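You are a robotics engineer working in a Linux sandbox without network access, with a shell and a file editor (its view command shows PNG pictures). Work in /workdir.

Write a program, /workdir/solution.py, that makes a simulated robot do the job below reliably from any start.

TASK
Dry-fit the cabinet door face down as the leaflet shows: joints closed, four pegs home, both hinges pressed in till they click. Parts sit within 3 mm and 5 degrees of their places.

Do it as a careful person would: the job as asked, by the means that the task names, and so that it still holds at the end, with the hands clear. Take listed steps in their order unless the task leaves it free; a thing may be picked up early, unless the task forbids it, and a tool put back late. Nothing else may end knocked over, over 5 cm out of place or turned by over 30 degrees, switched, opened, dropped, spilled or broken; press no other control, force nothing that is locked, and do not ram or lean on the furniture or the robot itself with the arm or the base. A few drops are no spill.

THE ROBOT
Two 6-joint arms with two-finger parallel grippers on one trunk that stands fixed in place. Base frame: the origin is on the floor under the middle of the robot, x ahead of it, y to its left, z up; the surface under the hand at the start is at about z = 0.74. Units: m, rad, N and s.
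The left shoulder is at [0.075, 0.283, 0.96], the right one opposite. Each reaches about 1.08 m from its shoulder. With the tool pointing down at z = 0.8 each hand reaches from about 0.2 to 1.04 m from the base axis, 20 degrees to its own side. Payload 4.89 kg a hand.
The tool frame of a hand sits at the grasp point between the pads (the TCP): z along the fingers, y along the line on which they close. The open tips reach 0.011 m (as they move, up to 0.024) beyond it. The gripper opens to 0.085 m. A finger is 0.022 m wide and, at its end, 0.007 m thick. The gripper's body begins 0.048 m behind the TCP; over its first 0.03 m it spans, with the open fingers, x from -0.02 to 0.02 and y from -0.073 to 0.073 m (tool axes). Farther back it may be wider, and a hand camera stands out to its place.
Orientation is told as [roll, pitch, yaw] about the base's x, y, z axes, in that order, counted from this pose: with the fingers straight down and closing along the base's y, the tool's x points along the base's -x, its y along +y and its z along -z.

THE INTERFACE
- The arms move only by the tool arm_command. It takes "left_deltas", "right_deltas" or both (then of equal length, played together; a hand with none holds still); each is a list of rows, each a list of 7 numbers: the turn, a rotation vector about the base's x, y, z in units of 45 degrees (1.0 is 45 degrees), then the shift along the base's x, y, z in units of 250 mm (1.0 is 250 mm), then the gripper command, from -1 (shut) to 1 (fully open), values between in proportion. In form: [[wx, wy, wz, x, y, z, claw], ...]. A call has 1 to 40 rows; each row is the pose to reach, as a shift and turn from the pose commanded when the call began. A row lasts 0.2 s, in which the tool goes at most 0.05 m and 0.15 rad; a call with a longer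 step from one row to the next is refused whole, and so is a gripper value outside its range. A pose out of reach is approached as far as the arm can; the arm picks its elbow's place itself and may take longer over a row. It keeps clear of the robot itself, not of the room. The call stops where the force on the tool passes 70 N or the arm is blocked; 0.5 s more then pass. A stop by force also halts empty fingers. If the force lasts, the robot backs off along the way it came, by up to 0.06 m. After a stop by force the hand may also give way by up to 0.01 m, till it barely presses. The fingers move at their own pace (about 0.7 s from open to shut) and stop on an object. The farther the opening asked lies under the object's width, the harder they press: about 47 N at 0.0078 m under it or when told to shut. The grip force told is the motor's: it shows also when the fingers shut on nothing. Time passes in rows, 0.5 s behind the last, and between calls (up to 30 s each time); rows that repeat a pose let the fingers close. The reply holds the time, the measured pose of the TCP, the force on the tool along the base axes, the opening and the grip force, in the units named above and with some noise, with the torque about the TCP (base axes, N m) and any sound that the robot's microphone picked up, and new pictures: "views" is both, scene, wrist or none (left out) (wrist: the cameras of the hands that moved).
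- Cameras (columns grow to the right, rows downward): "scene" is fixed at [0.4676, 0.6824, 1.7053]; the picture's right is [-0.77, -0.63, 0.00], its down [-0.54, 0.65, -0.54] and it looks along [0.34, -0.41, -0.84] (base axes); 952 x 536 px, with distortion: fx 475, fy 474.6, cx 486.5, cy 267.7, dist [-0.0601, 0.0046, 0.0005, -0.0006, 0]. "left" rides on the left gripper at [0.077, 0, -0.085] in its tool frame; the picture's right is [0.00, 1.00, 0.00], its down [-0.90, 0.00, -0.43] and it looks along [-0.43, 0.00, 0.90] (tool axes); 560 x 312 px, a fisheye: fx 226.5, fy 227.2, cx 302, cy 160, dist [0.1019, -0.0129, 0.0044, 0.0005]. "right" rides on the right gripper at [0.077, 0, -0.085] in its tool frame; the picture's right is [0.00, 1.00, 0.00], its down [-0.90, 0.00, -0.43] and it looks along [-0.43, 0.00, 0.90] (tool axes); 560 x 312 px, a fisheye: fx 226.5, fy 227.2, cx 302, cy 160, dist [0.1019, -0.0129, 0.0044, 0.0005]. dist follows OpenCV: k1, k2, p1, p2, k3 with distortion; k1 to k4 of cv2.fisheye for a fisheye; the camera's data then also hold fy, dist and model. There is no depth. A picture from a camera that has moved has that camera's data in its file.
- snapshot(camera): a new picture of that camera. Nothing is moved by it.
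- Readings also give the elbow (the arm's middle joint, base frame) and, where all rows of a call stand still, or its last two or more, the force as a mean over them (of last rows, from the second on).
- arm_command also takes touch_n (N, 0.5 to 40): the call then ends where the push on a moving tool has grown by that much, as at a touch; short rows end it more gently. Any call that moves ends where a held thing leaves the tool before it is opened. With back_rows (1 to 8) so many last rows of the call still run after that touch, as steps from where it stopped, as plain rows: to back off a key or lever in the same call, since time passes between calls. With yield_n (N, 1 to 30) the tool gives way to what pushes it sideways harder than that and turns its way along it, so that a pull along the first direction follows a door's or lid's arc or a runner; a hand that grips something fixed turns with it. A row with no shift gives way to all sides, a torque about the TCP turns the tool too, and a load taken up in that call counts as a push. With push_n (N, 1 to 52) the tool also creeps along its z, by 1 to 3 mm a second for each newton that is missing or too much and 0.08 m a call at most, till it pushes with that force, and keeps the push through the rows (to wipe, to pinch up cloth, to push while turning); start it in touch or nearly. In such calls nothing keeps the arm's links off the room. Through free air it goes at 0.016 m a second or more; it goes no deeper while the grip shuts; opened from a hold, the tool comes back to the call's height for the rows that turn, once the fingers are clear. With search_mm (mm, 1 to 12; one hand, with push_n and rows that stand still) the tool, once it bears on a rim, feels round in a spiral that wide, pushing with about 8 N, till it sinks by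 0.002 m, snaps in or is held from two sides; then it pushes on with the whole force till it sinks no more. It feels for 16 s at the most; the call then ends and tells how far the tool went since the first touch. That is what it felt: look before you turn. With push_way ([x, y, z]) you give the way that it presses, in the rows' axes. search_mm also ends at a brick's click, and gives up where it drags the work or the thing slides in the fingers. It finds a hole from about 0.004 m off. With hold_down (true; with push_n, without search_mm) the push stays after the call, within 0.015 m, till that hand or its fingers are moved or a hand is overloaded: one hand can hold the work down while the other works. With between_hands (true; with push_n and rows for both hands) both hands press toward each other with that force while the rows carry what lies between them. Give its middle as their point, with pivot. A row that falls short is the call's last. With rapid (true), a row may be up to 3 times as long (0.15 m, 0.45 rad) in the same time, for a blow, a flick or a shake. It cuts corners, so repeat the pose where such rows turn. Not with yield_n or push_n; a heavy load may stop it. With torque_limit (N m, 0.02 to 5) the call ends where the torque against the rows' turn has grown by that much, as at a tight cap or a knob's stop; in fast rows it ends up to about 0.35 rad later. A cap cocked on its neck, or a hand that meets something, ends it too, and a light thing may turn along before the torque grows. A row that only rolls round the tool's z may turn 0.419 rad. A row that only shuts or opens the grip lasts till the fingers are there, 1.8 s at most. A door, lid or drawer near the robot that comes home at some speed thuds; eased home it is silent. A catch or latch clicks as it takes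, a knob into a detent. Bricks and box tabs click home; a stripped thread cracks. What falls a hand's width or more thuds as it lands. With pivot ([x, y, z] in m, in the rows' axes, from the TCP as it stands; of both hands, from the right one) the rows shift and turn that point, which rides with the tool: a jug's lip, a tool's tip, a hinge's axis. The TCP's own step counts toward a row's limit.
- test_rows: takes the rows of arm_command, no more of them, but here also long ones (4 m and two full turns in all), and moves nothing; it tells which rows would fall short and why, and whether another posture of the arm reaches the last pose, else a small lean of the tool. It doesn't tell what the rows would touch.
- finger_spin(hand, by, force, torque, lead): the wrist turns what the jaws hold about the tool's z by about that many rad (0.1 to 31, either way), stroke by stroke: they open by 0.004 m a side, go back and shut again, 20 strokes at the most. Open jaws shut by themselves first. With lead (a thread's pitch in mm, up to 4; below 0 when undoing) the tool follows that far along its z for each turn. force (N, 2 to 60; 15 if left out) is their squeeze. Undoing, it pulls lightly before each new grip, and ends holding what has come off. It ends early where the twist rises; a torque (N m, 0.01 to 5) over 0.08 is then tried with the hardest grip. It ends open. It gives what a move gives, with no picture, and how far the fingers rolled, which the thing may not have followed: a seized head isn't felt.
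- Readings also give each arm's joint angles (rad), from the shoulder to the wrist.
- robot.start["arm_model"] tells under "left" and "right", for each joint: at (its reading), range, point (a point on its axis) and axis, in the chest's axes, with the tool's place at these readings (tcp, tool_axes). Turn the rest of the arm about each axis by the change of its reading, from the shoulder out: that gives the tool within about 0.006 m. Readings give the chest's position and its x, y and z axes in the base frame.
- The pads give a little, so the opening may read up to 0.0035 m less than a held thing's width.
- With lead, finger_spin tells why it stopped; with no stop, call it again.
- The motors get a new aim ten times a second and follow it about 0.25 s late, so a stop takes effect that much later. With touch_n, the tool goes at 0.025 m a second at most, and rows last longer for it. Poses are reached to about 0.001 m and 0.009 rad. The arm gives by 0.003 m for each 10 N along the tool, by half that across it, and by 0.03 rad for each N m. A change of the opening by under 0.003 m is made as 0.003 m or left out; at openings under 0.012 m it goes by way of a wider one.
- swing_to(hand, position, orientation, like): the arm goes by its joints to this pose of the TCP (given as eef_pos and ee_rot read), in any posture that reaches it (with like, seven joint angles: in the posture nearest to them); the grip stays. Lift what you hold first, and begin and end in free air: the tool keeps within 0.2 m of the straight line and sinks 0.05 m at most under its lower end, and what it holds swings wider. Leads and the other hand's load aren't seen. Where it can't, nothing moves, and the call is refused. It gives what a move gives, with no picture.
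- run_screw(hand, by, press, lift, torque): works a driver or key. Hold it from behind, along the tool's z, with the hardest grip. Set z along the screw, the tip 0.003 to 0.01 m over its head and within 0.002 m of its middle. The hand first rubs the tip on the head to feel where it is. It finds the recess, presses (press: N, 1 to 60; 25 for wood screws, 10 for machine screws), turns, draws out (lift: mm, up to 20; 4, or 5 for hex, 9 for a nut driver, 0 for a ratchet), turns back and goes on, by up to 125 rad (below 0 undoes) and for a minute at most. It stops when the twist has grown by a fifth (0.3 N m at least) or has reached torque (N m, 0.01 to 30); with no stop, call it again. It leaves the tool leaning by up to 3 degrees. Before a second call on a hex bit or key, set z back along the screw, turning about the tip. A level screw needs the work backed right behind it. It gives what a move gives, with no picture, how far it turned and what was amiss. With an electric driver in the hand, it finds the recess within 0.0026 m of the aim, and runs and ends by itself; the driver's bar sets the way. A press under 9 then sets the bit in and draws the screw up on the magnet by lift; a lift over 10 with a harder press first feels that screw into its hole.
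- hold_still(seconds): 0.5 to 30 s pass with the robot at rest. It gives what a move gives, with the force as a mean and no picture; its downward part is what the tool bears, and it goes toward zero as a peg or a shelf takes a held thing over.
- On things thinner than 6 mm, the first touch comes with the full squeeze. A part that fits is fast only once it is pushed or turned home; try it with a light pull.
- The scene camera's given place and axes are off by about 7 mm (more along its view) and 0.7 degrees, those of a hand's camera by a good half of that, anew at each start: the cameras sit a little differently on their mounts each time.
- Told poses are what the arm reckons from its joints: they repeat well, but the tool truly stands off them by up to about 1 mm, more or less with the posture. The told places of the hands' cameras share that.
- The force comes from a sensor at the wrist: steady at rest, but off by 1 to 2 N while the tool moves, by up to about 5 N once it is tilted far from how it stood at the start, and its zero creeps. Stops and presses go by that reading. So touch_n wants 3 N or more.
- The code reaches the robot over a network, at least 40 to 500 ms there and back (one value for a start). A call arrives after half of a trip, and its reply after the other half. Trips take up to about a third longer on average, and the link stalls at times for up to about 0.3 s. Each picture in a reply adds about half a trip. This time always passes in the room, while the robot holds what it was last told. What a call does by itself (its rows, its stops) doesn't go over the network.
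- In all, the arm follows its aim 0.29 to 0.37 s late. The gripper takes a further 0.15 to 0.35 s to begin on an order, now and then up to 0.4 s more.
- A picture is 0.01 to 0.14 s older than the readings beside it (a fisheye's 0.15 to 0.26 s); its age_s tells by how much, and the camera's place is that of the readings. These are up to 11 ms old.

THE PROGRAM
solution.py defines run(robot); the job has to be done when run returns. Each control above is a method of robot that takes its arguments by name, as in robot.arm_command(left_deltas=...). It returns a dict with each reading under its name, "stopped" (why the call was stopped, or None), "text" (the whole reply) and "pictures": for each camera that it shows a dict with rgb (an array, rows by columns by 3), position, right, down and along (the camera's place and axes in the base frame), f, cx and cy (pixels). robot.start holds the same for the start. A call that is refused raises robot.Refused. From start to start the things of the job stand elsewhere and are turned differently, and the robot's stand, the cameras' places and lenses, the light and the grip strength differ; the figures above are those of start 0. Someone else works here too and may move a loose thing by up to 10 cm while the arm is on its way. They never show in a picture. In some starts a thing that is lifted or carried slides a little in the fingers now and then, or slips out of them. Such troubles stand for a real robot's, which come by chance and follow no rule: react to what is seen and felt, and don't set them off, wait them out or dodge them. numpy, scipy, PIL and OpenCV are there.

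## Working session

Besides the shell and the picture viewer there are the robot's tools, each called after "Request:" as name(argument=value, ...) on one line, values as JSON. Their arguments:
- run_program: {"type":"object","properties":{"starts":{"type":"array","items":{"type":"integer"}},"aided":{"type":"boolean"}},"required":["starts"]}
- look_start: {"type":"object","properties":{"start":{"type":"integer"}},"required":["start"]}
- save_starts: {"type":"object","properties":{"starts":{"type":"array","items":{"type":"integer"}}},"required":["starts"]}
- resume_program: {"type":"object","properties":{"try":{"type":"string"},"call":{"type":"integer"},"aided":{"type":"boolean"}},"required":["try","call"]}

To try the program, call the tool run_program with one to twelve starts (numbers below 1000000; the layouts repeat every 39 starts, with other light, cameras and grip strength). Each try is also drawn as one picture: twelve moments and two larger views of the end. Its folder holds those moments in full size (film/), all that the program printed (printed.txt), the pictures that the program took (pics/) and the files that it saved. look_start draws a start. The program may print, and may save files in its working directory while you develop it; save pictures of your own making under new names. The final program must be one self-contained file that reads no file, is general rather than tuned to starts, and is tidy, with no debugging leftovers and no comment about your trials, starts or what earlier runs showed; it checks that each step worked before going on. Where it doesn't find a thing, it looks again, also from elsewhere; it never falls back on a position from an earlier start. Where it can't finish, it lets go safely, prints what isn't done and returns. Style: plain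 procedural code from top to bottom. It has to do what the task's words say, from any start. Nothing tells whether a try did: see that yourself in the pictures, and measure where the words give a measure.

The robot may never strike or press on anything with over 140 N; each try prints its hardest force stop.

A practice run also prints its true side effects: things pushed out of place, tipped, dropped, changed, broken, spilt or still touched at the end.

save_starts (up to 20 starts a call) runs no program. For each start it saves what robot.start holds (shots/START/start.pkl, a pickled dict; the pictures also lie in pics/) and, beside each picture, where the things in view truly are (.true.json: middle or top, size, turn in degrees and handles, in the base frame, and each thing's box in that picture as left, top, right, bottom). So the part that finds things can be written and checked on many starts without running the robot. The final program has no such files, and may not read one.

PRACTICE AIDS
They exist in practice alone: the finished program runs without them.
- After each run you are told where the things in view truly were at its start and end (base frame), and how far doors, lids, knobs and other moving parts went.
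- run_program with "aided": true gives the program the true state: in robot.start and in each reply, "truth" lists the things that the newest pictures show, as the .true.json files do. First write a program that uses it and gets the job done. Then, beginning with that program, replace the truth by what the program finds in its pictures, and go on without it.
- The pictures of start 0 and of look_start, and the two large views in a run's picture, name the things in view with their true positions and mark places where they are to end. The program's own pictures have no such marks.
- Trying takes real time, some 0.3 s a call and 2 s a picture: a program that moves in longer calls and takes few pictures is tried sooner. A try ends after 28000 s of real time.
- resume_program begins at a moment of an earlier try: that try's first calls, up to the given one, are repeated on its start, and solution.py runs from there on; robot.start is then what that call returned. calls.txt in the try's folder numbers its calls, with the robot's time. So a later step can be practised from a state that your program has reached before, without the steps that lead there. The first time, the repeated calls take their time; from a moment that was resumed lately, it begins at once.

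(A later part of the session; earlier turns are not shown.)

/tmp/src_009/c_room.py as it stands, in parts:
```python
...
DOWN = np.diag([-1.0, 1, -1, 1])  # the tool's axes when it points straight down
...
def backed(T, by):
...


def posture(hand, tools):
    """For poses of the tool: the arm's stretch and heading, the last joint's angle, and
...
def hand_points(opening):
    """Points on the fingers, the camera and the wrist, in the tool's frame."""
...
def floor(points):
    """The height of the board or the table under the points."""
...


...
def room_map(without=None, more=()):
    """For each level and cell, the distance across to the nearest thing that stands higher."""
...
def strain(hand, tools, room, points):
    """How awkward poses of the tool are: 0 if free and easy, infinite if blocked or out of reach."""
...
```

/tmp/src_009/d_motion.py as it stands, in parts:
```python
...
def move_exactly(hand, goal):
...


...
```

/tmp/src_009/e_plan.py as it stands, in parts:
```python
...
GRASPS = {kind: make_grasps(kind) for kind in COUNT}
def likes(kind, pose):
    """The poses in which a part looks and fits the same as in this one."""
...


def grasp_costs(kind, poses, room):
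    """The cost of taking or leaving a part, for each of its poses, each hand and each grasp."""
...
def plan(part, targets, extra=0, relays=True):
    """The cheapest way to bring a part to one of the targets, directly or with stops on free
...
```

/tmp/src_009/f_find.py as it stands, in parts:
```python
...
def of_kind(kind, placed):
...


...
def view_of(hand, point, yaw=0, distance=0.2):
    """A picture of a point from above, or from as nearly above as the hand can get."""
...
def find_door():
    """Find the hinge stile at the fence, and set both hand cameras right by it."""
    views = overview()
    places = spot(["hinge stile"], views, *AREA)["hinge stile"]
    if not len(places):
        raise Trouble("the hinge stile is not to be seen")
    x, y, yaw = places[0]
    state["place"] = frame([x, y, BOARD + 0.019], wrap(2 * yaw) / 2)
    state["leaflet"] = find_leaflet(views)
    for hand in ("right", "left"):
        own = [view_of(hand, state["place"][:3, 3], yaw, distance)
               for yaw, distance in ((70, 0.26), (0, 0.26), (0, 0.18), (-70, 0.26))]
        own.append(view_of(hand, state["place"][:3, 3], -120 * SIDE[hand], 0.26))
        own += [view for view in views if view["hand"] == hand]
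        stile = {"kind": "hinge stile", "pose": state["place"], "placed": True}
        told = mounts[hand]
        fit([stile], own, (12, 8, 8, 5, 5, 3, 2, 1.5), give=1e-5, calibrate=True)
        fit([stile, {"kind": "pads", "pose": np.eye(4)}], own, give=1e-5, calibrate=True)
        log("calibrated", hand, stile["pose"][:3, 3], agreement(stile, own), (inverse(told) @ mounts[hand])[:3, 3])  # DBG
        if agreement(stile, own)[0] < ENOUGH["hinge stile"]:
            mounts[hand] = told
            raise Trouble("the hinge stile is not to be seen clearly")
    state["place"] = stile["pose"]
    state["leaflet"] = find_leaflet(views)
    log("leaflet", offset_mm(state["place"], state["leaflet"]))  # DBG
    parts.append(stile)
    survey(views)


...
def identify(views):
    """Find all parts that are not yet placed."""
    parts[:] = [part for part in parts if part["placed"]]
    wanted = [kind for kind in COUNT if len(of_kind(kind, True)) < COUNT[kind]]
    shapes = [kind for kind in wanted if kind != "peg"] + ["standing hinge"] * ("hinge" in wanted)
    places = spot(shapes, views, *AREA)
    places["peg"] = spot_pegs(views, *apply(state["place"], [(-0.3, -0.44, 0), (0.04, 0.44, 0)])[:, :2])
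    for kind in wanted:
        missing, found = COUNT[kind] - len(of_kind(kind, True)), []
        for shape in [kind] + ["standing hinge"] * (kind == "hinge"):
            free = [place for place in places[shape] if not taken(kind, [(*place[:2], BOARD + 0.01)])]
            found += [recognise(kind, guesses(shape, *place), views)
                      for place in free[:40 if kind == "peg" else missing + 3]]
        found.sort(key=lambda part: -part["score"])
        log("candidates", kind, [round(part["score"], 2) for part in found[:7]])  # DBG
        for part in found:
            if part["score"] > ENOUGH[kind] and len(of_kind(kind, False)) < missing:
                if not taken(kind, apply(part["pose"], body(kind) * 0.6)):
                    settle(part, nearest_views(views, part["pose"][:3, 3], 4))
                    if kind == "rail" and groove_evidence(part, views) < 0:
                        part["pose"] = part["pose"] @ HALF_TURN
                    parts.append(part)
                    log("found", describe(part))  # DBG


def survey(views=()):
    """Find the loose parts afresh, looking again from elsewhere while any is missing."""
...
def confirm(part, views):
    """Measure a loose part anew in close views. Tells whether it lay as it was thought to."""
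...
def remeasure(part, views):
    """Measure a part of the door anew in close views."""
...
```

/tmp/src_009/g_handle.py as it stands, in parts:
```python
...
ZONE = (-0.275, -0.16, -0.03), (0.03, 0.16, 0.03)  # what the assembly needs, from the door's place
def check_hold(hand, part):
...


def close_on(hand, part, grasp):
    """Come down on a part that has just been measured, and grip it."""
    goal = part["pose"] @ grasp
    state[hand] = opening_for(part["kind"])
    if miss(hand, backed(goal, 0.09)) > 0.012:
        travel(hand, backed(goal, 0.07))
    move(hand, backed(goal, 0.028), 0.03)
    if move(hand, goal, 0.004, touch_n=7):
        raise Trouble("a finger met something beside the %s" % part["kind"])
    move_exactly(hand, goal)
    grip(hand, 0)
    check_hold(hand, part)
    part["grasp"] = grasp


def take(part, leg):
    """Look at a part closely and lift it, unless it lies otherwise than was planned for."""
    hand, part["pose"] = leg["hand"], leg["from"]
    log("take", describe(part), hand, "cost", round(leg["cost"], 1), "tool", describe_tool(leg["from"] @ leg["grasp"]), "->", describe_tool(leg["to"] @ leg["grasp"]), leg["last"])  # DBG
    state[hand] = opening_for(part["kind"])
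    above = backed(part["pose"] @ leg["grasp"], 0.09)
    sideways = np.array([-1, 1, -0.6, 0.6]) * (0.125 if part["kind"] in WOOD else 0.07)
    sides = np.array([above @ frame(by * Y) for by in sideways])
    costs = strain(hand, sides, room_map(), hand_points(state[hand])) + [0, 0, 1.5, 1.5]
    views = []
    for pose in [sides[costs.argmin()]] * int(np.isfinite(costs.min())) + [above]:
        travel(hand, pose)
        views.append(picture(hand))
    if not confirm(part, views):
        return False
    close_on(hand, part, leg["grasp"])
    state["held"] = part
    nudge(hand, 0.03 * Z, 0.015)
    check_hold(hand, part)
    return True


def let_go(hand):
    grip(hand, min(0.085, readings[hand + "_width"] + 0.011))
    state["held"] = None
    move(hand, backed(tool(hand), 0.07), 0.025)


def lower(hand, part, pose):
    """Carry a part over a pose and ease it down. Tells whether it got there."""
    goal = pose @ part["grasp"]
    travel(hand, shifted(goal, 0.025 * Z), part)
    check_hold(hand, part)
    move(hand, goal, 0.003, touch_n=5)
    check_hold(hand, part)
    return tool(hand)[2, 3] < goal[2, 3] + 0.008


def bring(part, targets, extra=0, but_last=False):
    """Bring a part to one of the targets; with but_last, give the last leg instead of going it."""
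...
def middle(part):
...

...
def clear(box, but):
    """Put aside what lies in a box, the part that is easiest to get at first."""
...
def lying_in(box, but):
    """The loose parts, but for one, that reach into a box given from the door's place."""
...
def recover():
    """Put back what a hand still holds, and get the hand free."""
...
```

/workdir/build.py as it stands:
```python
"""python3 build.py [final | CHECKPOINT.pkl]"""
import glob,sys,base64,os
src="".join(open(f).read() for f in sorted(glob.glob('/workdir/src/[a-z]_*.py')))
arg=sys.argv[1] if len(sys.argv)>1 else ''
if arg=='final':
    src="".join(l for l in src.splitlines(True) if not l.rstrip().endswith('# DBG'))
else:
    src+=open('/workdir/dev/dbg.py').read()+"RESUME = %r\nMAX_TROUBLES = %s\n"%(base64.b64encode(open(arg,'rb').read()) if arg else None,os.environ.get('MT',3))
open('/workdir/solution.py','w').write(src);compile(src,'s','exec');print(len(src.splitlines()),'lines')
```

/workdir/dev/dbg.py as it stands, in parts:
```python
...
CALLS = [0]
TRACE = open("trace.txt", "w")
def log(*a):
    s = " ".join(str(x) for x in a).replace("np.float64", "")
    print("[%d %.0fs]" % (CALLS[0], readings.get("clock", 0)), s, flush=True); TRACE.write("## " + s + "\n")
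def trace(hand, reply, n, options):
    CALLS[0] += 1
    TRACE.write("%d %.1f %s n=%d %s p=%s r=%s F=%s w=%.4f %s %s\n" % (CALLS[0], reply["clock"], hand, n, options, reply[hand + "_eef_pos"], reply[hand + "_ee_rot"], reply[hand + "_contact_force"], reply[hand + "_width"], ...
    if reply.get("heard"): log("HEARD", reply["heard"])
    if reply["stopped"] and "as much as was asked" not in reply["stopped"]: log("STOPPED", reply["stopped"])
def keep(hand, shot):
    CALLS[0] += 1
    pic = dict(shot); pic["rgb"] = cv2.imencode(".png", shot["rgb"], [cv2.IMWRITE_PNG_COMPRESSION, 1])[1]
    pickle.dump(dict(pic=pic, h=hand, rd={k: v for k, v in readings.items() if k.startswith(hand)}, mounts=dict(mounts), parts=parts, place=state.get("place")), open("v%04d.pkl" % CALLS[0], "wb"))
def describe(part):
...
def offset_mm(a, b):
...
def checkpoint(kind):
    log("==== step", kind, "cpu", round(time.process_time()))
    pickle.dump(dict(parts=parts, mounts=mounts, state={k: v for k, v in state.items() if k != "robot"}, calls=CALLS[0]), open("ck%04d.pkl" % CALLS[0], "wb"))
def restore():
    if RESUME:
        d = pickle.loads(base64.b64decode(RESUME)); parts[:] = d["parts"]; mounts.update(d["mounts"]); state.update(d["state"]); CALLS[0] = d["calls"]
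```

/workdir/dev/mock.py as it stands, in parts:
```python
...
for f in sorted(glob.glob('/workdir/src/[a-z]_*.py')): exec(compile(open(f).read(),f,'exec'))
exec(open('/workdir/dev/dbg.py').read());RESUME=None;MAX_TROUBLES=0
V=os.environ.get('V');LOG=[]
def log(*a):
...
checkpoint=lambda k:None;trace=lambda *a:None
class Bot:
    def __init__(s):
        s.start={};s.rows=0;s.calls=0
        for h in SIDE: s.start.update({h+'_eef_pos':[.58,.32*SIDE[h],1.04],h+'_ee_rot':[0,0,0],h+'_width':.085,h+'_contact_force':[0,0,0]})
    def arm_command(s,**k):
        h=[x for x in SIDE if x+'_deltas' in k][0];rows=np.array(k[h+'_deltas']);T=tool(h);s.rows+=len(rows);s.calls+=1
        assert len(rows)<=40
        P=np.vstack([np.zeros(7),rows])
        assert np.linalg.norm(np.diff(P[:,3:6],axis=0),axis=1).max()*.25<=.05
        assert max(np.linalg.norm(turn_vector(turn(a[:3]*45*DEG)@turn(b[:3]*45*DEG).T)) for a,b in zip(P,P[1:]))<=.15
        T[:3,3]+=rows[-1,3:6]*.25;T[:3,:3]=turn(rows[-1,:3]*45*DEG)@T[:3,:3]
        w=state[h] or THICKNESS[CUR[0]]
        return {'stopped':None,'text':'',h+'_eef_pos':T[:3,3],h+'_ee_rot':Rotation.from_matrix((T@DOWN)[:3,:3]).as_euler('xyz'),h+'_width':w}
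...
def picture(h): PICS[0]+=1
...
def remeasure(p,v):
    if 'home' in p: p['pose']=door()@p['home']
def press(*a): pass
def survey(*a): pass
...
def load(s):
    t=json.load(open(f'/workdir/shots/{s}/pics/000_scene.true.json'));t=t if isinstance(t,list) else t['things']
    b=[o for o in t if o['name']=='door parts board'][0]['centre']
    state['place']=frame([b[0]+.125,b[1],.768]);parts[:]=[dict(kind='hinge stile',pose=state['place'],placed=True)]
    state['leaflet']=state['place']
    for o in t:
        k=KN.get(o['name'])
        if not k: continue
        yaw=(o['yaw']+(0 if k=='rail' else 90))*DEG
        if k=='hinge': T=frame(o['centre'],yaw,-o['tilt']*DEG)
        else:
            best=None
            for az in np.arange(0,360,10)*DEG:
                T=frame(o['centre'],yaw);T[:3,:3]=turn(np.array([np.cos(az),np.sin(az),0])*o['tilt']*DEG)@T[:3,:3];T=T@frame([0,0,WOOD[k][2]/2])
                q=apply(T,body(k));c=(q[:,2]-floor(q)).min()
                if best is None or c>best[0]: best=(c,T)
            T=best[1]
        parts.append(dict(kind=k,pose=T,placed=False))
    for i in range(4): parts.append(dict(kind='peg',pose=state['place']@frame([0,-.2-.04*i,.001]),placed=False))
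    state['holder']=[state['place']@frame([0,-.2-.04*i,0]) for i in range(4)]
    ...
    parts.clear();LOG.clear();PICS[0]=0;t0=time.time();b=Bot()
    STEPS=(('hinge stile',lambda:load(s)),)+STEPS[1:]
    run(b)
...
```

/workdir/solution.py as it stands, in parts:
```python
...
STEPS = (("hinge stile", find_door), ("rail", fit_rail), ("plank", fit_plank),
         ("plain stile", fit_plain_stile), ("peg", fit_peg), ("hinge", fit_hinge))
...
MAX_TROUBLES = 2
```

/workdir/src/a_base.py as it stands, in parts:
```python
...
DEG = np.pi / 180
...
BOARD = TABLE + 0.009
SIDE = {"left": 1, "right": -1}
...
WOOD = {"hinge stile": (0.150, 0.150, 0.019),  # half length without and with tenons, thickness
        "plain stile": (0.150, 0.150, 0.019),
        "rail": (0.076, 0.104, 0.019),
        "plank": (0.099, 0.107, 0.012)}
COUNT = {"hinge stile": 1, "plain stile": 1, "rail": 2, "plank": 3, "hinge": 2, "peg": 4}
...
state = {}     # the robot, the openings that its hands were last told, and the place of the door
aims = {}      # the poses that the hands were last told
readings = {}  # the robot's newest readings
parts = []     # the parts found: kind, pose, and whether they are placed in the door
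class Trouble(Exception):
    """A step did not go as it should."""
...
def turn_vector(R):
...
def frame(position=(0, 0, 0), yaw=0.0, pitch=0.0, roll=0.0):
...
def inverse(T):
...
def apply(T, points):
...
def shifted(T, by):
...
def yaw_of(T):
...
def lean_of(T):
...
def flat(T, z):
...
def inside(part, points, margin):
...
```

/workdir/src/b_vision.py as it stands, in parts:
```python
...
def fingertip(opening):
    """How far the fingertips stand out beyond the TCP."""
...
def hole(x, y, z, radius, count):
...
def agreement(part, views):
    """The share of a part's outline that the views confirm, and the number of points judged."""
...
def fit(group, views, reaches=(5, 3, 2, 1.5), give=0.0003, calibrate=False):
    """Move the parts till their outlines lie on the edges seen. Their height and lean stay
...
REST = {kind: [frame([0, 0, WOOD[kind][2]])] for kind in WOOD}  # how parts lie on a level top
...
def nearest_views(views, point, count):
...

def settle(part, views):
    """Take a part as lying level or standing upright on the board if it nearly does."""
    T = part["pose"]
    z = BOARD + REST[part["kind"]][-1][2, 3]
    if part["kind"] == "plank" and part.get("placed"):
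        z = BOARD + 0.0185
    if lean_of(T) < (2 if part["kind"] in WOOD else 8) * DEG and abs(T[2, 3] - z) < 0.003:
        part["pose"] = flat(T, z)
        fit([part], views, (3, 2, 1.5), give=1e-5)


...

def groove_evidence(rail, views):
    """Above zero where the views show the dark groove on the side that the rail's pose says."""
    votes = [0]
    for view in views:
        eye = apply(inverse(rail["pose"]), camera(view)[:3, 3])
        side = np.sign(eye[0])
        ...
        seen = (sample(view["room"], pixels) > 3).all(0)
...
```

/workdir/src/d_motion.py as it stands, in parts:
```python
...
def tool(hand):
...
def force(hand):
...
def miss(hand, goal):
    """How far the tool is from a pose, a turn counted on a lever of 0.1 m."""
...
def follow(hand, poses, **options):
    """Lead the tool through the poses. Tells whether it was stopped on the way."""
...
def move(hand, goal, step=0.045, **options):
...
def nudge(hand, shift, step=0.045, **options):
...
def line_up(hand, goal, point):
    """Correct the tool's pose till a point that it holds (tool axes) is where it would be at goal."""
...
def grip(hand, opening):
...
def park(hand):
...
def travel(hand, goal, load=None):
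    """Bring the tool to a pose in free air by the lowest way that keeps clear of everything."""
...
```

View /tmp/a.png

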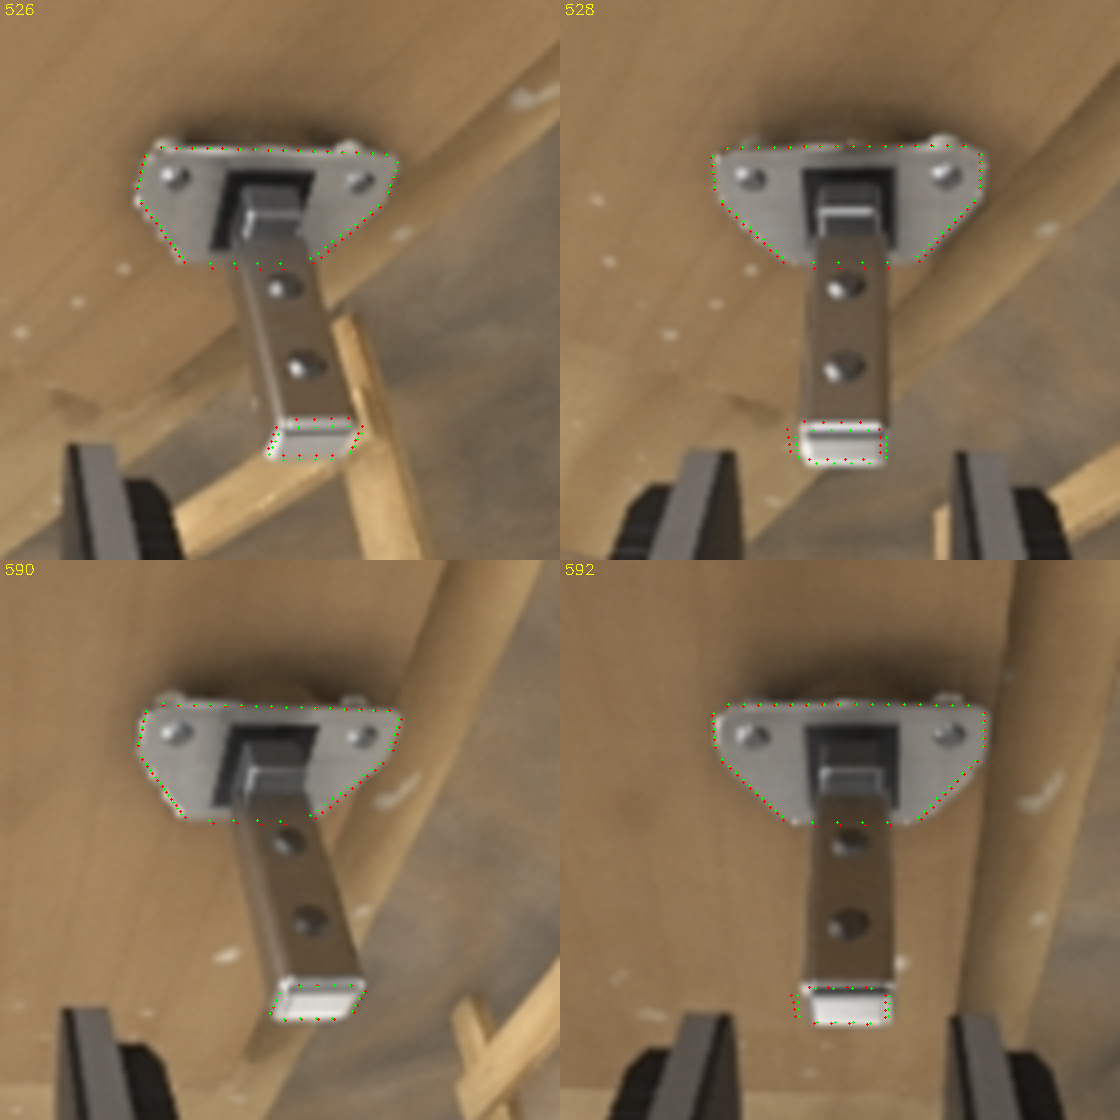

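```bash
cd /workdir; python3 - <<'EOF'
p='/workdir/src/b_vision.py'; s=open(p).read()
a=s.index('def settle(part'); b=s.index('def groove_evidence')
s=s[:a]+'''def resting(kind, pose):
    """The pose of lying level or standing upright on the board or the table, if this one is near it."""
    z = floor(pose[:3, 3]) + REST[kind][-1][2, 3]
    if lean_of(pose) < (2 if kind in WOOD else 8) * DEG and abs(pose[2, 3] - z) < 0.003:
        return flat(pose, z)


def recognise(kind, poses, views):
    """The best fit of a part that begins at one of the poses, with its agreement."""
    found = []
    for pose in poses:
        near = nearest_views(views, pose[:3, 3], 4)
        part = {"kind": kind, "placed": False, "pose": pose}
        fit([part], near, (5, 3), give=0.001)
        fit([part], near, (3, 2, 1.5), give=0.0003 if kind == "peg" else 0.01)
        found.append(dict(part, score=agreement(part, near)[0], level=False))
        for start in (part["pose"], pose):
            part["pose"] = resting(kind, start)
            if part["pose"] is not None:
                fit([part], near, give=1e-5)
                found.append(dict(part, score=agreement(part, near)[0], level=True))
                break
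    return max(found, key=lambda part: part["score"] + (0.05 if kind in WOOD else 0.12) * part["level"])


'''+s[b:]
open(p,'w').write(s)

p='/workdir/src/f_find.py'; s=open(p).read()
s=s.replace('''                    settle(part, nearest_views(views, part["pose"][:3, 3], 4))
''','')
s=s.replace('''    settle(part, views)
''','')
s=s.replace('''    parts.append(stile)
''','''    parts.append(dict(stile, home=True))
''')
open(p,'w').write(s)

p='/workdir/src/g_handle.py'; s=open(p).read()
s=s.replace('''    move_exactly(hand, goal)
    grip(hand, 0)
    check_hold(hand, part)
    part["grasp"] = grasp
''','''    grip(hand, 0)
    check_hold(hand, part)
    off = inverse(goal) @ tool(hand)  # the jaws set the part right only across their pads
    part["grasp"] = grasp @ frame(off[:3, 3] * [1, 0, 1], 0, turn_vector(off[:3, :3])[1])
''')
s=s.replace('''    nudge(hand, 0.03 * Z, 0.015)
    check_hold(hand, part)
    return True
''','''    nudge(hand, 0.03 * Z, 0.015)
    check_hold(hand, part)
    if part["kind"] not in WOOD: picture(hand)  # DBG
    return True
''')
s=s.replace('''    grip(hand, min(0.085, readings[hand + "_width"] + 0.011))
    state["held"] = None
    move(hand, backed(tool(hand), 0.07), 0.025)
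''','''    if miss(hand, aims[hand]) > 0.0015:  # stop pressing first
        move(hand, tool(hand), 0.01)
    grip(hand, min(0.085, readings[hand + "_width"] + 0.011))
    state["held"] = None
    move(hand, backed(aims[hand], 0.07), 0.025)
''')
s=s.replace('''    travel(hand, shifted(goal, 0.025 * Z), part)
    check_hold(hand, part)
''','''    travel(hand, shifted(goal, 0.025 * Z), part)
    picture(hand)  # DBG
    check_hold(hand, part)
''')
open(p,'w').write(s)
EOF
cat > src/h_steps.py <<'EOF'


# ---------------------------------------------------------------- the frame and the planks

RAIL_X, RAIL_Y, PLAIN_X = -0.101, 0.125, -0.202  # places in the door, from the hinge stile
PLANK_Z = -0.0004


def hinge_stile():
    return of_kind("hinge stile", True)[0]


def door():
    return hinge_stile()["pose"]


def door_views(hand, points, distance=0.2):
    return [view_of(hand, apply(door(), [x, y, 0]), distance=distance) for x, y in points]


def along_door(T, by):
    return shifted(T, state["place"][:3, :3] @ by)


def ahead(hand, goal):
    """How far the tool still has to go towards the fence to be at a pose."""
    return (goal[:3, 3] - tool(hand)[:3, 3]) @ state["place"][:3, 0]


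def loose(kind):
    if not of_kind(kind, False):
        raise Trouble("no %s is to be seen" % kind)
    return of_kind(kind, False)


def handier(pose):
    """The hand that reaches a pose of the tool more easily."""
    return min(SIDE, key=lambda hand: posture(hand, pose)[0] - 0.04 * (hand == state["working"]))


def dip(hand, pose, opening):
    """Bring empty fingers down to a pose beside a part."""
    state[hand] = opening
    travel(hand, shifted(pose, 0.03 * Z))
    if move(hand, pose, 0.004, touch_n=7):
        raise Trouble("a finger met something beside the door")


def free_end(rail):
    return apply(rail["pose"], [0, 0.09 * np.sign(rail["place"][1, 3]), 0])


def mouth():
    """The door's frame as the free ends of the two rails give it."""
    rails = of_kind("rail", True)
    yaw = np.mean([yaw_of(rail["pose"] @ inverse(rail["place"])) for rail in rails])
    return frame(np.mean([free_end(rail) for rail in rails], axis=0), yaw) @ frame([0.09 - RAIL_X, 0, 0])


def square_rails(hand):
    """Where the rails are not parallel, swing them right by their free tenons. Tells whether they were."""
    rails = of_kind("rail", True)
    apart = np.linalg.norm(free_end(rails[0]) - free_end(rails[1]))
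    log("rail ends apart", round(apart * 1000, 1), [(apply(inverse(door()), free_end(r)) * 1000).round(1) for r in rails])  # DBG
    if abs(apart - 2 * RAIL_Y) < 0.001:
        return True
    for rail in rails:
        y = rail["place"][1, 3]
        if abs(apply(inverse(door()), free_end(rail))[1] - y) > 0.0005:
            pose = door() @ frame([RAIL_X - 0.093, y, fingertip(0.03) - 0.015]) @ DOWN
            dip(hand, pose, 0.042)
            line_up(hand, pose, np.zeros(3))
            grip(hand, 0.028)
            let_go(hand)
    return False


def upright_grasp(part, poses):
    """The hand and the upright grasp in the middle that do best for all these poses of a part."""
    costs = grasp_costs(part["kind"], poses, room_map(part))[0]
    grasps = GRASPS[part["kind"]][0]
    stretch = np.array([posture(hand, poses[-1] @ grasps)[0] for hand in SIDE])
    costs = costs + 100 * np.maximum(0, stretch - 0.77) + 20 * (abs(grasps[:, 1, 3]) > 0.001)
    h, g = np.unravel_index(costs.argmin(), costs.shape)
    return list(SIDE)[h], grasps[g]


def advance(hand, goal, step):
    """Go on towards the fence till the tool is abreast of a pose, or gets no farther."""
    for _ in range(4):
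        before = ahead(hand, goal)
        stopped = move(hand, along_door(aims[hand], [before, 0, 0]), step, touch_n=5)
        if not stopped or before - ahead(hand, goal) < 0.001 or ahead(hand, goal) < 0.0015:
            break


def slide_in(hand, part, grasp, home, entry, short):
    """Grip a part that lies behind its joint and slide it in till it is short of home by so
    much. It enters the joint at the distance entry from home."""
    close_on(hand, part, grasp)
    goal, behind = home @ part["grasp"], part["pose"] @ part["grasp"]
    front = home[:3, 3] + (0.1 if part["kind"] == "rail" else 0.025) * state["place"][:3, 0]
    lift = 0 if part["kind"] == "plank" else 0.0004
    for sideways, up in ((0, 0), (0, -0.0005), (0.0007, 0), (-0.0007, 0), (0, 0.0006), (0.0015, 0), (-0.0015, 0)):
        end = along_door(goal, [0, sideways, lift + up])
        start = along_door(end, [-entry - 0.004, 0, 0])
        nudge(hand, (start[2, 3] - aims[hand][2, 3]) * Z, 0.004)
        if move(hand, start, 0.004, touch_n=7):
            move(hand, start, 0.002, touch_n=7)
        line_up(hand, start, apply(inverse(goal), front))
        check_hold(hand, part)
        advance(hand, along_door(end, [0.01 - entry, 0, 0]), 0.0008)
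        log("slid", part["kind"], sideways, up, "in by", round((entry - ahead(hand, goal)) * 1000, 1), "F", force(hand))  # DBG
        if ahead(hand, goal) < entry - 0.007:
            part.update(pose=along_door(home, [-entry, 0, 0]), placed=True, home=False)
            if entry - short > 0.03:
                advance(hand, along_door(end, [-short, 0, 0]), 0.003)
            elif short <= 0:
                advance(hand, along_door(end, [-short, 0, 0]), 0.001)
            part["pose"] = along_door(home, [-ahead(hand, goal), 0, 0])
            log("slid on, left", round(ahead(hand, goal) * 1000, 1), "F", force(hand))  # DBG
            return let_go(hand)
        move(hand, along_door(aims[hand], [ahead(hand, start), 0, 0]), 0.003)
    move(hand, behind, 0.004, touch_n=6)
    raise Trouble("the %s does not enter its joint" % part["kind"])


def push(part, firmly):
    """Push a part that has entered its joint home with the flanks of the fingers."""
    opening, rear = (0.012, 0.104) if part["kind"] == "rail" else (0.085, 0.025)
    home = door() @ part["place"]
    behind = frame([-rear - 0.011, 0, fingertip(opening) - 0.011]) @ DOWN
    now, goal = (frame(T[:3, 3], yaw_of(door())) @ behind for T in (part["pose"], home))
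    hand = handier(goal)
    dip(hand, along_door(now, [-0.006, 0, 0]), opening)
    if not move(hand, along_door(goal, [-0.003, 0, 0]), 0.002, touch_n=firmly):
        move(hand, along_door(goal, [0.004, 0, 0]), 0.0005, touch_n=firmly)
    log("pushed", part["kind"], "left", offset_mm(goal, tool(hand)), "F", force(hand))  # DBG
    part["pose"] = along_door(home, [-max(0, ahead(hand, goal)), 0, 0])
    back = along_door(aims[hand], [-0.005, 0, 0])
    follow(hand, [back, back, shifted(back, 0.025 * Z), shifted(back, 0.05 * Z)])


def close_joint(part):
    """Look whether a wooden part is home, and push it on while it is not."""
    x, y = part["place"][:2, 3]
    points = [(x - 0.04, 0.5 * y), (-0.05, 0.9 * y)] if y else [(x + 0.02, -0.06), (x + 0.02, 0.06)]
    if not y and x < -0.12:
        points.append((-0.04, 0))
    ends = [(0, s * WOOD[part["kind"]][0], 0) for s in (-1, 1)]
    for firmly in (5, 6.5, 8, None):
        views = door_views(state["working"], points)
        remeasure(hinge_stile(), views)
        remeasure(part, views)
        gaps = apply(part["place"], ends) - apply(inverse(door()) @ part["pose"], ends)
        log("gap", part["kind"], (gaps[:, :2].T * 1000).round(1).tolist(), "door", offset_mm(state["place"], door()))  # DBG
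        if abs(gaps[:, 0]).max() < 0.0012:
            part["home"] = True
            return
        if firmly:
            push(part, firmly)
    raise Trouble("the joint of the %s does not close" % part["kind"])


def fit_rail():
    lanes = {side: ((-0.265, side * RAIL_Y - 0.05, -0.03), (0, side * RAIL_Y + 0.05, 0.03)) for side in (-1, 1)}
    for rail in of_kind("rail", True):
        del lanes[np.sign(rail["place"][1, 3])]
    places = {side: frame([RAIL_X, side * RAIL_Y, 0], side * 90 * DEG) for side in lanes}
    stages = {side: along_door(door() @ places[side], [-0.042, 0, 0]) for side in lanes}
    rail, side = min(((rail, side) for rail in loose("rail") for side in lanes),
                     key=lambda c: len(lying_in(lanes[c[1]], c[0])) + np.linalg.norm(middle(c[0]) - stages[c[1]][:3, 3]))
    rail["place"] = places[side]
    clear(lanes[side], rail)
    for _ in range(3):
        bring(rail, [stages[side]])
        hand, grasp = upright_grasp(rail, [rail["pose"], door() @ rail["place"]])
        views = door_views(hand, [(-0.05, 0.11 * side), (-0.13, 0.01 * side)])
        remeasure(hinge_stile(), views)
        if confirm(rail, views):
            return slide_in(hand, rail, grasp, door() @ rail["place"], 0.028, -0.001)
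    raise Trouble("the rail does not stay where it is laid")


def fit_across(kind, place, stage_x, entry, short):
    """Fit a plank between the rails or the plain stile onto them."""
    part = min(loose(kind), key=lambda part: len(lying_in(ZONE, part)) + np.linalg.norm(middle(part) - door()[:3, 3]))
    part["place"] = place
    clear(ZONE, part)
    stage = flat(door() @ frame([stage_x, 0, 0], yaw_of(place)), BOARD + WOOD[kind][2])
    for _ in range(3):
        bring(part, likes(kind, stage))
        part["pose"] = stage
        hand, grasp = upright_grasp(part, [stage, along_door(door() @ place, [-short, 0, 0])])
        for tries_left in (2, 1, 0):
            views = door_views(hand, [(-0.18, -0.07), (-0.18, 0.07)])
            for rail in of_kind("rail", True):
                remeasure(rail, views)
            staged = confirm(part, views)
            if not staged or not tries_left or square_rails(hand):
                break
        if staged:
            slide_in(hand, part, grasp, mouth() @ place, entry, short)
            return push(part, 4)
    raise Trouble("the %s does not stay where it is laid" % kind)


def fit_plank():
    x = -0.05 * (len(of_kind("plank", True)) + 1)
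    fit_across("plank", frame([x, 0, PLANK_Z]), -0.24, x - PLAIN_X, 0.018)


def fit_plain_stile():
    fit_across("plain stile", frame([PLAIN_X, 0, 0], np.pi), -0.25, 0.028, 0.016)


def straighten_door():
    """Look whether the door has crept along the fence, and push it back by a rail."""
    stiles = [hinge_stile()] + of_kind("plain stile", True)
    for tries_left in (3, 2, 1, 0):
        views = door_views(state["working"], [(-0.04, -0.07), (-0.17, 0), (-0.04, 0.07)])
        for stile in stiles:
            remeasure(stile, views)
        off = np.mean([apply(inverse(state["place"]), stile["pose"][:3, 3])[1] for stile in stiles])
        log("door off", round(off * 1000, 1), [offset_mm(state["place"], stile["pose"]) for stile in stiles])  # DBG
        if abs(off) < 0.0013:
            return
        if tries_left:
            side = np.sign(off)
            clear(((-0.15, side * 0.19 - 0.04, -0.03), (-0.05, side * 0.19 + 0.04, 0.03)), None)
            goal = state["place"] @ frame([RAIL_X, side * 0.1565, fingertip(0) - 0.011]) @ DOWN
            hand = handier(goal)
            dip(hand, along_door(goal, [0, off + side * 0.008, 0]), 0)
            move(hand, along_door(goal, [0, -0.0005 * side * (3 - tries_left), 0]), 0.0008, touch_n=8)
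            back = along_door(aims[hand], [0, side * 0.005, 0])
            follow(hand, [back, back, shifted(back, 0.025 * Z), shifted(back, 0.05 * Z)])
    raise Trouble("the door does not go back to its place")


# ---------------------------------------------------------------- pegs and hinges

def fetch_for(part, stile, place):
    """Measure a hole of a stile, take the part for it, and hold it just over the hole."""
    kind = part["kind"]
    for _ in range(3):
        leg = bring(part, likes(kind, stile["pose"] @ place), but_last=True)
        hand, seat = leg["hand"], inverse(stile["pose"]) @ leg["to"]
        x, y, _ = apply(inverse(door()) @ stile["pose"], place[:3, 3])
        remeasure(stile, door_views(hand, [(x, 0.3 * y), (x, y)], 0.18))
        if take(part, leg):
            part.update(stile=stile, place=seat)
            travel(hand, shifted(stile["pose"] @ seat @ part["grasp"], 0.04 * Z), part)
            picture(hand)  # DBG
            check_hold(hand, part)
            return hand
    raise Trouble("the %s does not stay where it is" % kind)


def height_over(hand, goal):
    return tool(hand)[2, 3] - goal[2, 3]


def enter(hand, part, depth):
    """Lower a held part into its hole of this depth, feeling for it if the part meets the rim."""
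    home = part["stile"]["pose"] @ part["place"]
    goal = home @ part["grasp"]
    over = shifted(goal, (depth + 0.004) * Z)
    move(hand, over, 0.01)
    line_up(hand, over, apply(inverse(goal), apply(part["stile"]["pose"], part["place"][:3, 3] * [1, 1, 0]) - depth * Z))
    stopped = nudge(hand, -0.01 * Z, 0.0008, touch_n=5)
    log("entered", part["kind"], round((depth - height_over(hand, goal)) * 1000, 1), "F", force(hand), stopped)  # DBG
    if height_over(hand, goal) > depth - 0.003:
        follow(hand, [aims[hand]] * 2, push_n=12, search_mm=4, push_way=[0, 0, -1])
        aims[hand] = tool(hand)
        log("searched", offset_mm(goal, tool(hand)), "F", force(hand))  # DBG
    check_hold(hand, part)
    if height_over(hand, goal) > depth - 0.003:
        raise Trouble("the hole for the %s is not to be found" % part["kind"])
    part.update(pose=home, placed=True, home=False)
    state["held"] = None
    return goal


def press(hand, most, done):
    """Press straight down step by step, till done says so or the force is at its most."""
    for _ in range(16):
        if done() or force(hand)[2] > most:
            break
        step = np.clip(0.0005 * (most - force(hand)[2]), 0.002, 0.005)
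        if nudge(hand, np.r_[0.0001 * force(hand)[:2], -step], 0.002):
            break
        log("press", tool(hand)[:3, 3], "F", force(hand), state["sounds"])  # DBG


def clicked():
    return "snap" in state["sounds"] or "click" in state["sounds"]


def seat(hand, part, goal):
    """Press a peg or a hinge till the tool is at goal or the hinge has clicked."""
    if part["kind"] == "hinge":
        state["sounds"] = ""
        press(hand, 56, clicked)
        part["home"] = clicked()
    else:
        press(hand, 13, lambda: False)
        press(hand, 22 if state[hand] == 0 and readings[hand + "_width"] > 0.004 else 48, lambda: height_over(hand, goal) < 0.0013)
        part["home"] = abs(height_over(hand, goal)) < 0.0015
    log(part["kind"], "at", offset_mm(goal, tool(hand)), part["home"])  # DBG
    let_go(hand)
    picture(hand)  # DBG


def press_on_top(part):
    """Press a peg or a hinge that is in its hole, but not home, with the shut fingers."""
    top = apply(part["pose"], [0, 0, 0.02] if part["kind"] == "peg" else [0.0035, 0, 0.039])
    poses, costs = [], []
    for pitch in (0, -10, -20, -30):
        for yaw in (0, -30, 30):
            corner = [0.011 * (pitch < 0), 0, fingertip(0)]
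            poses.append(frame(top, yaw * DEG, pitch * DEG) @ DOWN @ frame(-np.array(corner)))
            costs.append(-pitch / 10)
    costs = [costs + strain(hand, np.array(poses), room_map(part), hand_points(0)) for hand in SIDE]
    h, best = np.unravel_index(np.argmin(costs), np.shape(costs))
    hand, goal = list(SIDE)[h], poses[best]
    state[hand] = 0
    travel(hand, shifted(goal, 0.025 * Z))
    if not move(hand, shifted(goal, -0.005 * Z), 0.0015, touch_n=5):
        parts.remove(part)
        raise Trouble("the %s is not in its hole" % part["kind"])
    seat(hand, part, goal)
    if not part["home"]:
        raise Trouble("the %s does not go home" % part["kind"])


def fit_peg():
    holes = [(stile, frame([-0.013, y, 0.004])) for stile in [hinge_stile()] + of_kind("plain stile", True)
             for y in (-RAIL_Y, RAIL_Y)]
    stile, place = next((stile, place) for stile, place in holes if not any(
        inside(peg, apply(stile["pose"], place[:3, 3]), 0.01) for peg in of_kind("peg", True)))
    peg = min(loose("peg"), key=lambda peg: plan(peg, likes("peg", stile["pose"] @ place), relays=False)["cost"])
    hand = fetch_for(peg, stile, place)
    seat(hand, peg, enter(hand, peg, 0.016))


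def fit_hinge():
    taken_y = [hinge["place"][1, 3] for hinge in of_kind("hinge", True)]
    place = frame([0.0025, -taken_y[0] if taken_y else -0.07, 0.027])
    hinge = min(loose("hinge"), key=awkwardness)
    hand = fetch_for(hinge, hinge_stile(), place)
    seat(hand, hinge, enter(hand, hinge, 0.012))
EOF
cat > src/z_run.py <<'EOF'


# ---------------------------------------------------------------- the job

FITS = {"hinge stile": find_door, "rail": fit_rail, "plank": fit_plank,
        "plain stile": fit_plain_stile, "peg": fit_peg, "hinge": fit_hinge}
MOST_TROUBLES = 14


def fit_all(kind):
    """Fit the parts of one kind, and see that each is home before the next."""
    while True:
        checkpoint(kind)  # DBG
        for part in of_kind(kind, True):
            if not part["home"]:
                (close_joint if kind in WOOD else press_on_top)(part)
        if len(of_kind(kind, True)) == COUNT[kind]:
            return
        FITS[kind]()


def run(robot):
    readings.update(robot.start)
    aims.update({hand: tool(hand) for hand in SIDE})
    state.update(robot=robot, left=0.085, right=0.085, working="right", held=None, holder=[], overviews=0, sounds="")
    restore()  # DBG
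    steps = ["hinge stile", "rail", "plank", "plain stile", "door", "peg", "hinge", "door"]
    steps = steps[state.get("step", 0):]  # DBG
    troubles, lost = 0, False
    while steps and troubles <= MOST_TROUBLES:
        state["step"] = 8 - len(steps)  # DBG
        try:
            if lost and parts:
                survey()
            lost = False
            if steps[0] == "door":
                straighten_door()
            else:
                fit_all(steps[0])
            steps.pop(0)
        except (Trouble, robot.Refused) as trouble:
            print("Setback:", trouble)
            log("TROUBLE", trouble)  # DBG
            troubles, lost = troubles + 1, True
            if troubles > MAX_TROUBLES: troubles = 99  # DBG
            try:
                recover()
            except (Trouble, robot.Refused):
                grip(state["working"], 0.085)
    try:
        park(state["working"])
    except (Trouble, robot.Refused) as trouble:
        print("Setback:", trouble)
    if steps:
        print("Not done:", ", ".join(dict.fromkeys(steps)))
EOF
python3 - <<'EOF'
p='/workdir/dev/dbg.py'; s=open(p).read()
s=s.replace('''    print("[%d %.0fs]" % (CALLS[0], readings.get("clock", 0)), s, flush=True); TRACE.write("## " + s + "\\n")''','''    TRACE.write("## [%d %.0fs] %s\\n" % (CALLS[0], readings.get("clock", 0), s)); TRACE.flush()''')
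s=s.replace('''place=state.get("place"))''','''place=state.get("place"), state={k: v for k, v in state.items() if k != "robot"})''')
s=s.replace('''calls=CALLS[0]), open("ck''','''aims=aims, calls=CALLS[0]), open("ck''')
s=s.replace('''CALLS[0] = d["calls"]''','''CALLS[0] = d["calls"]; aims.update(d["aims"])''')
s=s.replace('''"%d %.1f %s n=%d %s p=%s r=%s F=%s w=%.4f %s %s\\n" % (CALLS[0], reply["clock"], hand, n, options, reply[hand + "_eef_pos"],''','''"%d %.1f %s n=%d %s e=%s p=%s r=%s F=%s w=%.4f %s %s\\n" % (CALLS[0], reply["clock"], hand[0], n, options or "", ((tool(hand) - aims[hand])[:3, 3] * 1000).round(1), reply[hand + "_eef_pos"],''')
s=s.replace('(reply["stopped"] or "")[:110]','(reply["stopped"] or "").replace("the force on the tool changed by as much as was asked; the commanded pose is now the measured one", "touch")[:130]')
open(p,'w').write(s)
p='/workdir/dev/mock.py'; s=open(p).read()
s=s.replace("class Bot:\n","class Bot:\n    class Refused(Exception): pass\n")
s=s.replace("if 'home' in p: p['pose']=door()@p['home']","if 'place' in p: p['pose']=door()@p['place']")
s=s.replace("def press(*a): pass","def press(hand,*a):\n    state['sounds']='snap';p=[q for q in parts if q['placed'] and not q['home']][0];move(hand,p['pose']@p['grasp'])")
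s=s.replace("placed=True)]","placed=True,home=True)]")
s=s.replace("STEPS=(('hinge stile',lambda:load(s)),)+STEPS[1:]","FITS['hinge stile']=lambda:load(s);state.clear()")
open(p,'w').write(s)
EOF
V=1 python3 dev/mock.py 2 | cut -c1-200 | grep -v "line up" | tail -40; python3 dev/mock.py 7 13
```

```text
    slid plank 0 0 in by 10.0 F [0 0 0]
    slid on, left 18.0 F [0 0 0]
    pushed plank left [4. 0. 0.] 0.00deg F [0 0 0]
    gap plank [[-0.0, -0.0], [0.0, 0.0]] door [0. 0. 0.] 0.00deg
    take plank [0.735 0.515 0.761] yaw 90.0 lean 0.0 left cost 0.7 tool [0.735 0.515 0.772] [  0.   0. 180.] -> [0.66  0.13  0.772] [ 0.  0. 90.] True
    rail ends apart 250.0 [array([-191., -125.,    0.]), array([-191.,  125.,    0.])]
    slid plank 0 0 in by 10.0 F [0 0 0]
    slid on, left 18.0 F [0 0 0]
    pushed plank left [4. 0. 0.] 0.00deg F [0 0 0]
    gap plank [[0.0, 0.0], [0.0, 0.0]] door [0. 0. 0.] 0.00deg
    take plain stile [ 0.724  -0.3142  0.7674] yaw -109.9 lean 7.0 right cost 0.8 tool [ 0.724 -0.315  0.773] [  7.   2. -20.] -> [0.65  0.13  0.774] [  0.   0. -90.] True
    rail ends apart 250.0 [array([-191., -125.,    0.]), array([-191.,  125.,    0.])]
    slid plain stile 0 0 in by 10.0 F [0 0 0]
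    slid on, left 18.0 F [0 0 0]
    pushed plain stile left [4. 0. 0.] 0.00deg F [0 0 0]
    gap plain stile [[0.0, 0.0], [0.0, 0.0]] door [0. 0. 0.] 0.00deg
    door off 0.0 ['[0. 0. 0.] 0.00deg', '[-202.    0.    0.] 180.00deg']
    take peg [ 0.9   -0.11   0.769] yaw -0.0 lean 0.0 right cost 1.3 tool [ 0.897 -0.11   0.8  ] [  0. -10.   0.] -> [0.885 0.004 0.803] [  0. -10.  30.] True
    entered peg 6.0 F [0 0 0] False
    peg at [0. 0. 0.] 0.00deg True
    take peg [ 0.9   -0.07   0.769] yaw -30.0 lean 0.0 left cost 2.5 tool [ 0.895 -0.067  0.801] [  0. -20. -30.] -> [0.882 0.256 0.804] [ -0. -20. -15.] True
    entered peg 6.0 F [0 0 0] False
    peg at [0. 0. 0.] 0.00deg True
    take peg [ 0.9   -0.15   0.769] yaw -0.0 lean 0.0 right cost 2.0 tool [ 0.897 -0.15   0.8  ] [  0. -10.   0.] -> [0.709 0.253 0.803] [  0. -10.  45.] True
    entered peg 6.0 F [0 0 0] False
    peg at [0. 0. 0.] 0.00deg True
    take peg [ 0.9   -0.19   0.769] yaw 15.0 lean 0.0 right cost 1.0 tool [ 0.897 -0.191  0.8  ] [  0. -10.  15.] -> [0.709 0.004 0.803] [  0. -10.  30.] True
    entered peg 6.0 F [0 0 0] False
    peg at [0. 0. 0.] 0.00deg True
    take hinge [0.6367 0.6052 0.752 ] yaw 30.0 lean 104.0 left cost 3.7 tool [0.63  0.601 0.767] [  0. -52.  30.] -> [0.639 0.427 0.792] [  0.  52. 150.] False
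    take hinge [0.6533 0.4185 0.788 ] yaw 150.0 lean 0.0 left cost 0.8 tool [0.654 0.418 0.795] [  0. -25. 150.] -> [0.901 0.06  0.802] [  0. -25.   0.] True
    entered hinge 6.0 F [0 0 0] False
    hinge at [0. 0. 0.] 0.00deg True
    take hinge [0.953 0.52  0.757] yaw 168.0 lean 112.0 left cost 5.7 tool [0.957 0.519 0.778] [  0.   7. 168.] -> [0.653 0.418 0.782] [ 0. 15.  0.] False
    take hinge [0.6533 0.4185 0.761 ] yaw -0.0 lean 104.0 left cost 3.4 tool [0.645 0.418 0.776] [  0. -52.   0.] -> [0.623 0.528 0.792] [  0.  52. 150.] False
    take hinge [0.6367 0.5203 0.788 ] yaw 150.0 lean 0.0 left cost 0.8 tool [0.638 0.52  0.795] [  0. -25. 150.] -> [0.901 0.2   0.802] [  0. -25.   0.] True
    entered hinge 6.0 F [0 0 0] False
    hinge at [0. 0. 0.] 0.00deg True
    door off 0.0 ['[0. 0. 0.] 0.00deg', '[-202.    0.    0.] 180.00deg']
2 takes 16 maxcost 5.7 calls 321 rows 2318 pics 108 cpu 26
    take hinge [0.963 0.422 0.756] yaw -95.0 lean 107.0 left cost 7.0 tool [0.963 0.424 0.777] [  0.  12. -95.] -> [0.653 0.418 0.782] [ 0. 15.  0.] False
7 takes 17 maxcost 7.0 calls 331 rows 2437 pics 111 cpu 35
13 takes 20 maxcost 5.9 calls 366 rows 2707 pics 123 cpu 33
```

```bash
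cd /workdir; python3 - <<'EOF'
p='/workdir/src/h_steps.py'; s=open(p).read()
a=s.index('def seat(hand'); b=s.index('def press_on_top')
s=s[:a]+'''def seat(hand, part, goal, most):
    """Press a hinge till it clicks, or a peg till the tool is at goal, and let go."""
    if part["kind"] == "hinge":
        press(hand, most, clicked)
        part["home"] = clicked()
    else:
        press(hand, 13, lambda: False)
        press(hand, most, lambda: height_over(hand, goal) < 0.0013)
        part["home"] = abs(height_over(hand, goal)) < 0.0018
    log(part["kind"], "at", offset_mm(goal, tool(hand)), part["home"])  # DBG
    let_go(hand)
    picture(hand)  # DBG


'''+s[b:]
s=s.replace('''    seat(hand, part, goal)
    if not part["home"]:
        raise Trouble("the %s does not go home" % part["kind"])
''','''    seat(hand, part, goal, 56)
    if not part["home"]:
        give_up("a %s is not home" % part["kind"])
        part["home"] = True
''')
s=s.replace("seat(hand, peg, enter(hand, peg, 0.016))","seat(hand, peg, enter(hand, peg, 0.016), 22)")
s=s.replace('''    seat(hand, hinge, enter(hand, hinge, 0.012))''','''    state["sounds"] = ""
    seat(hand, hinge, enter(hand, hinge, 0.012), 56)''')
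s=s.replace('''        if abs(gaps[:, 0]).max() < 0.0012:''','''        if abs(gaps[:, 0]).max() < (0.0012 if firmly else 0.002):''')
s=s.replace('''    raise Trouble("the door does not go back to its place")''','''    give_up("the door is not back in its place")''')
s=s.replace('''def hinge_stile():''','''def give_up(what):
    print("Not done:", what)


def hinge_stile():''')
open(p,'w').write(s)
EOF
python3 dev/mock.py 3; MT=6 python3 build.py
```

```text
3 takes 16 maxcost 5.3 calls 318 rows 2308 pics 108 cpu 23
1549 lines
```

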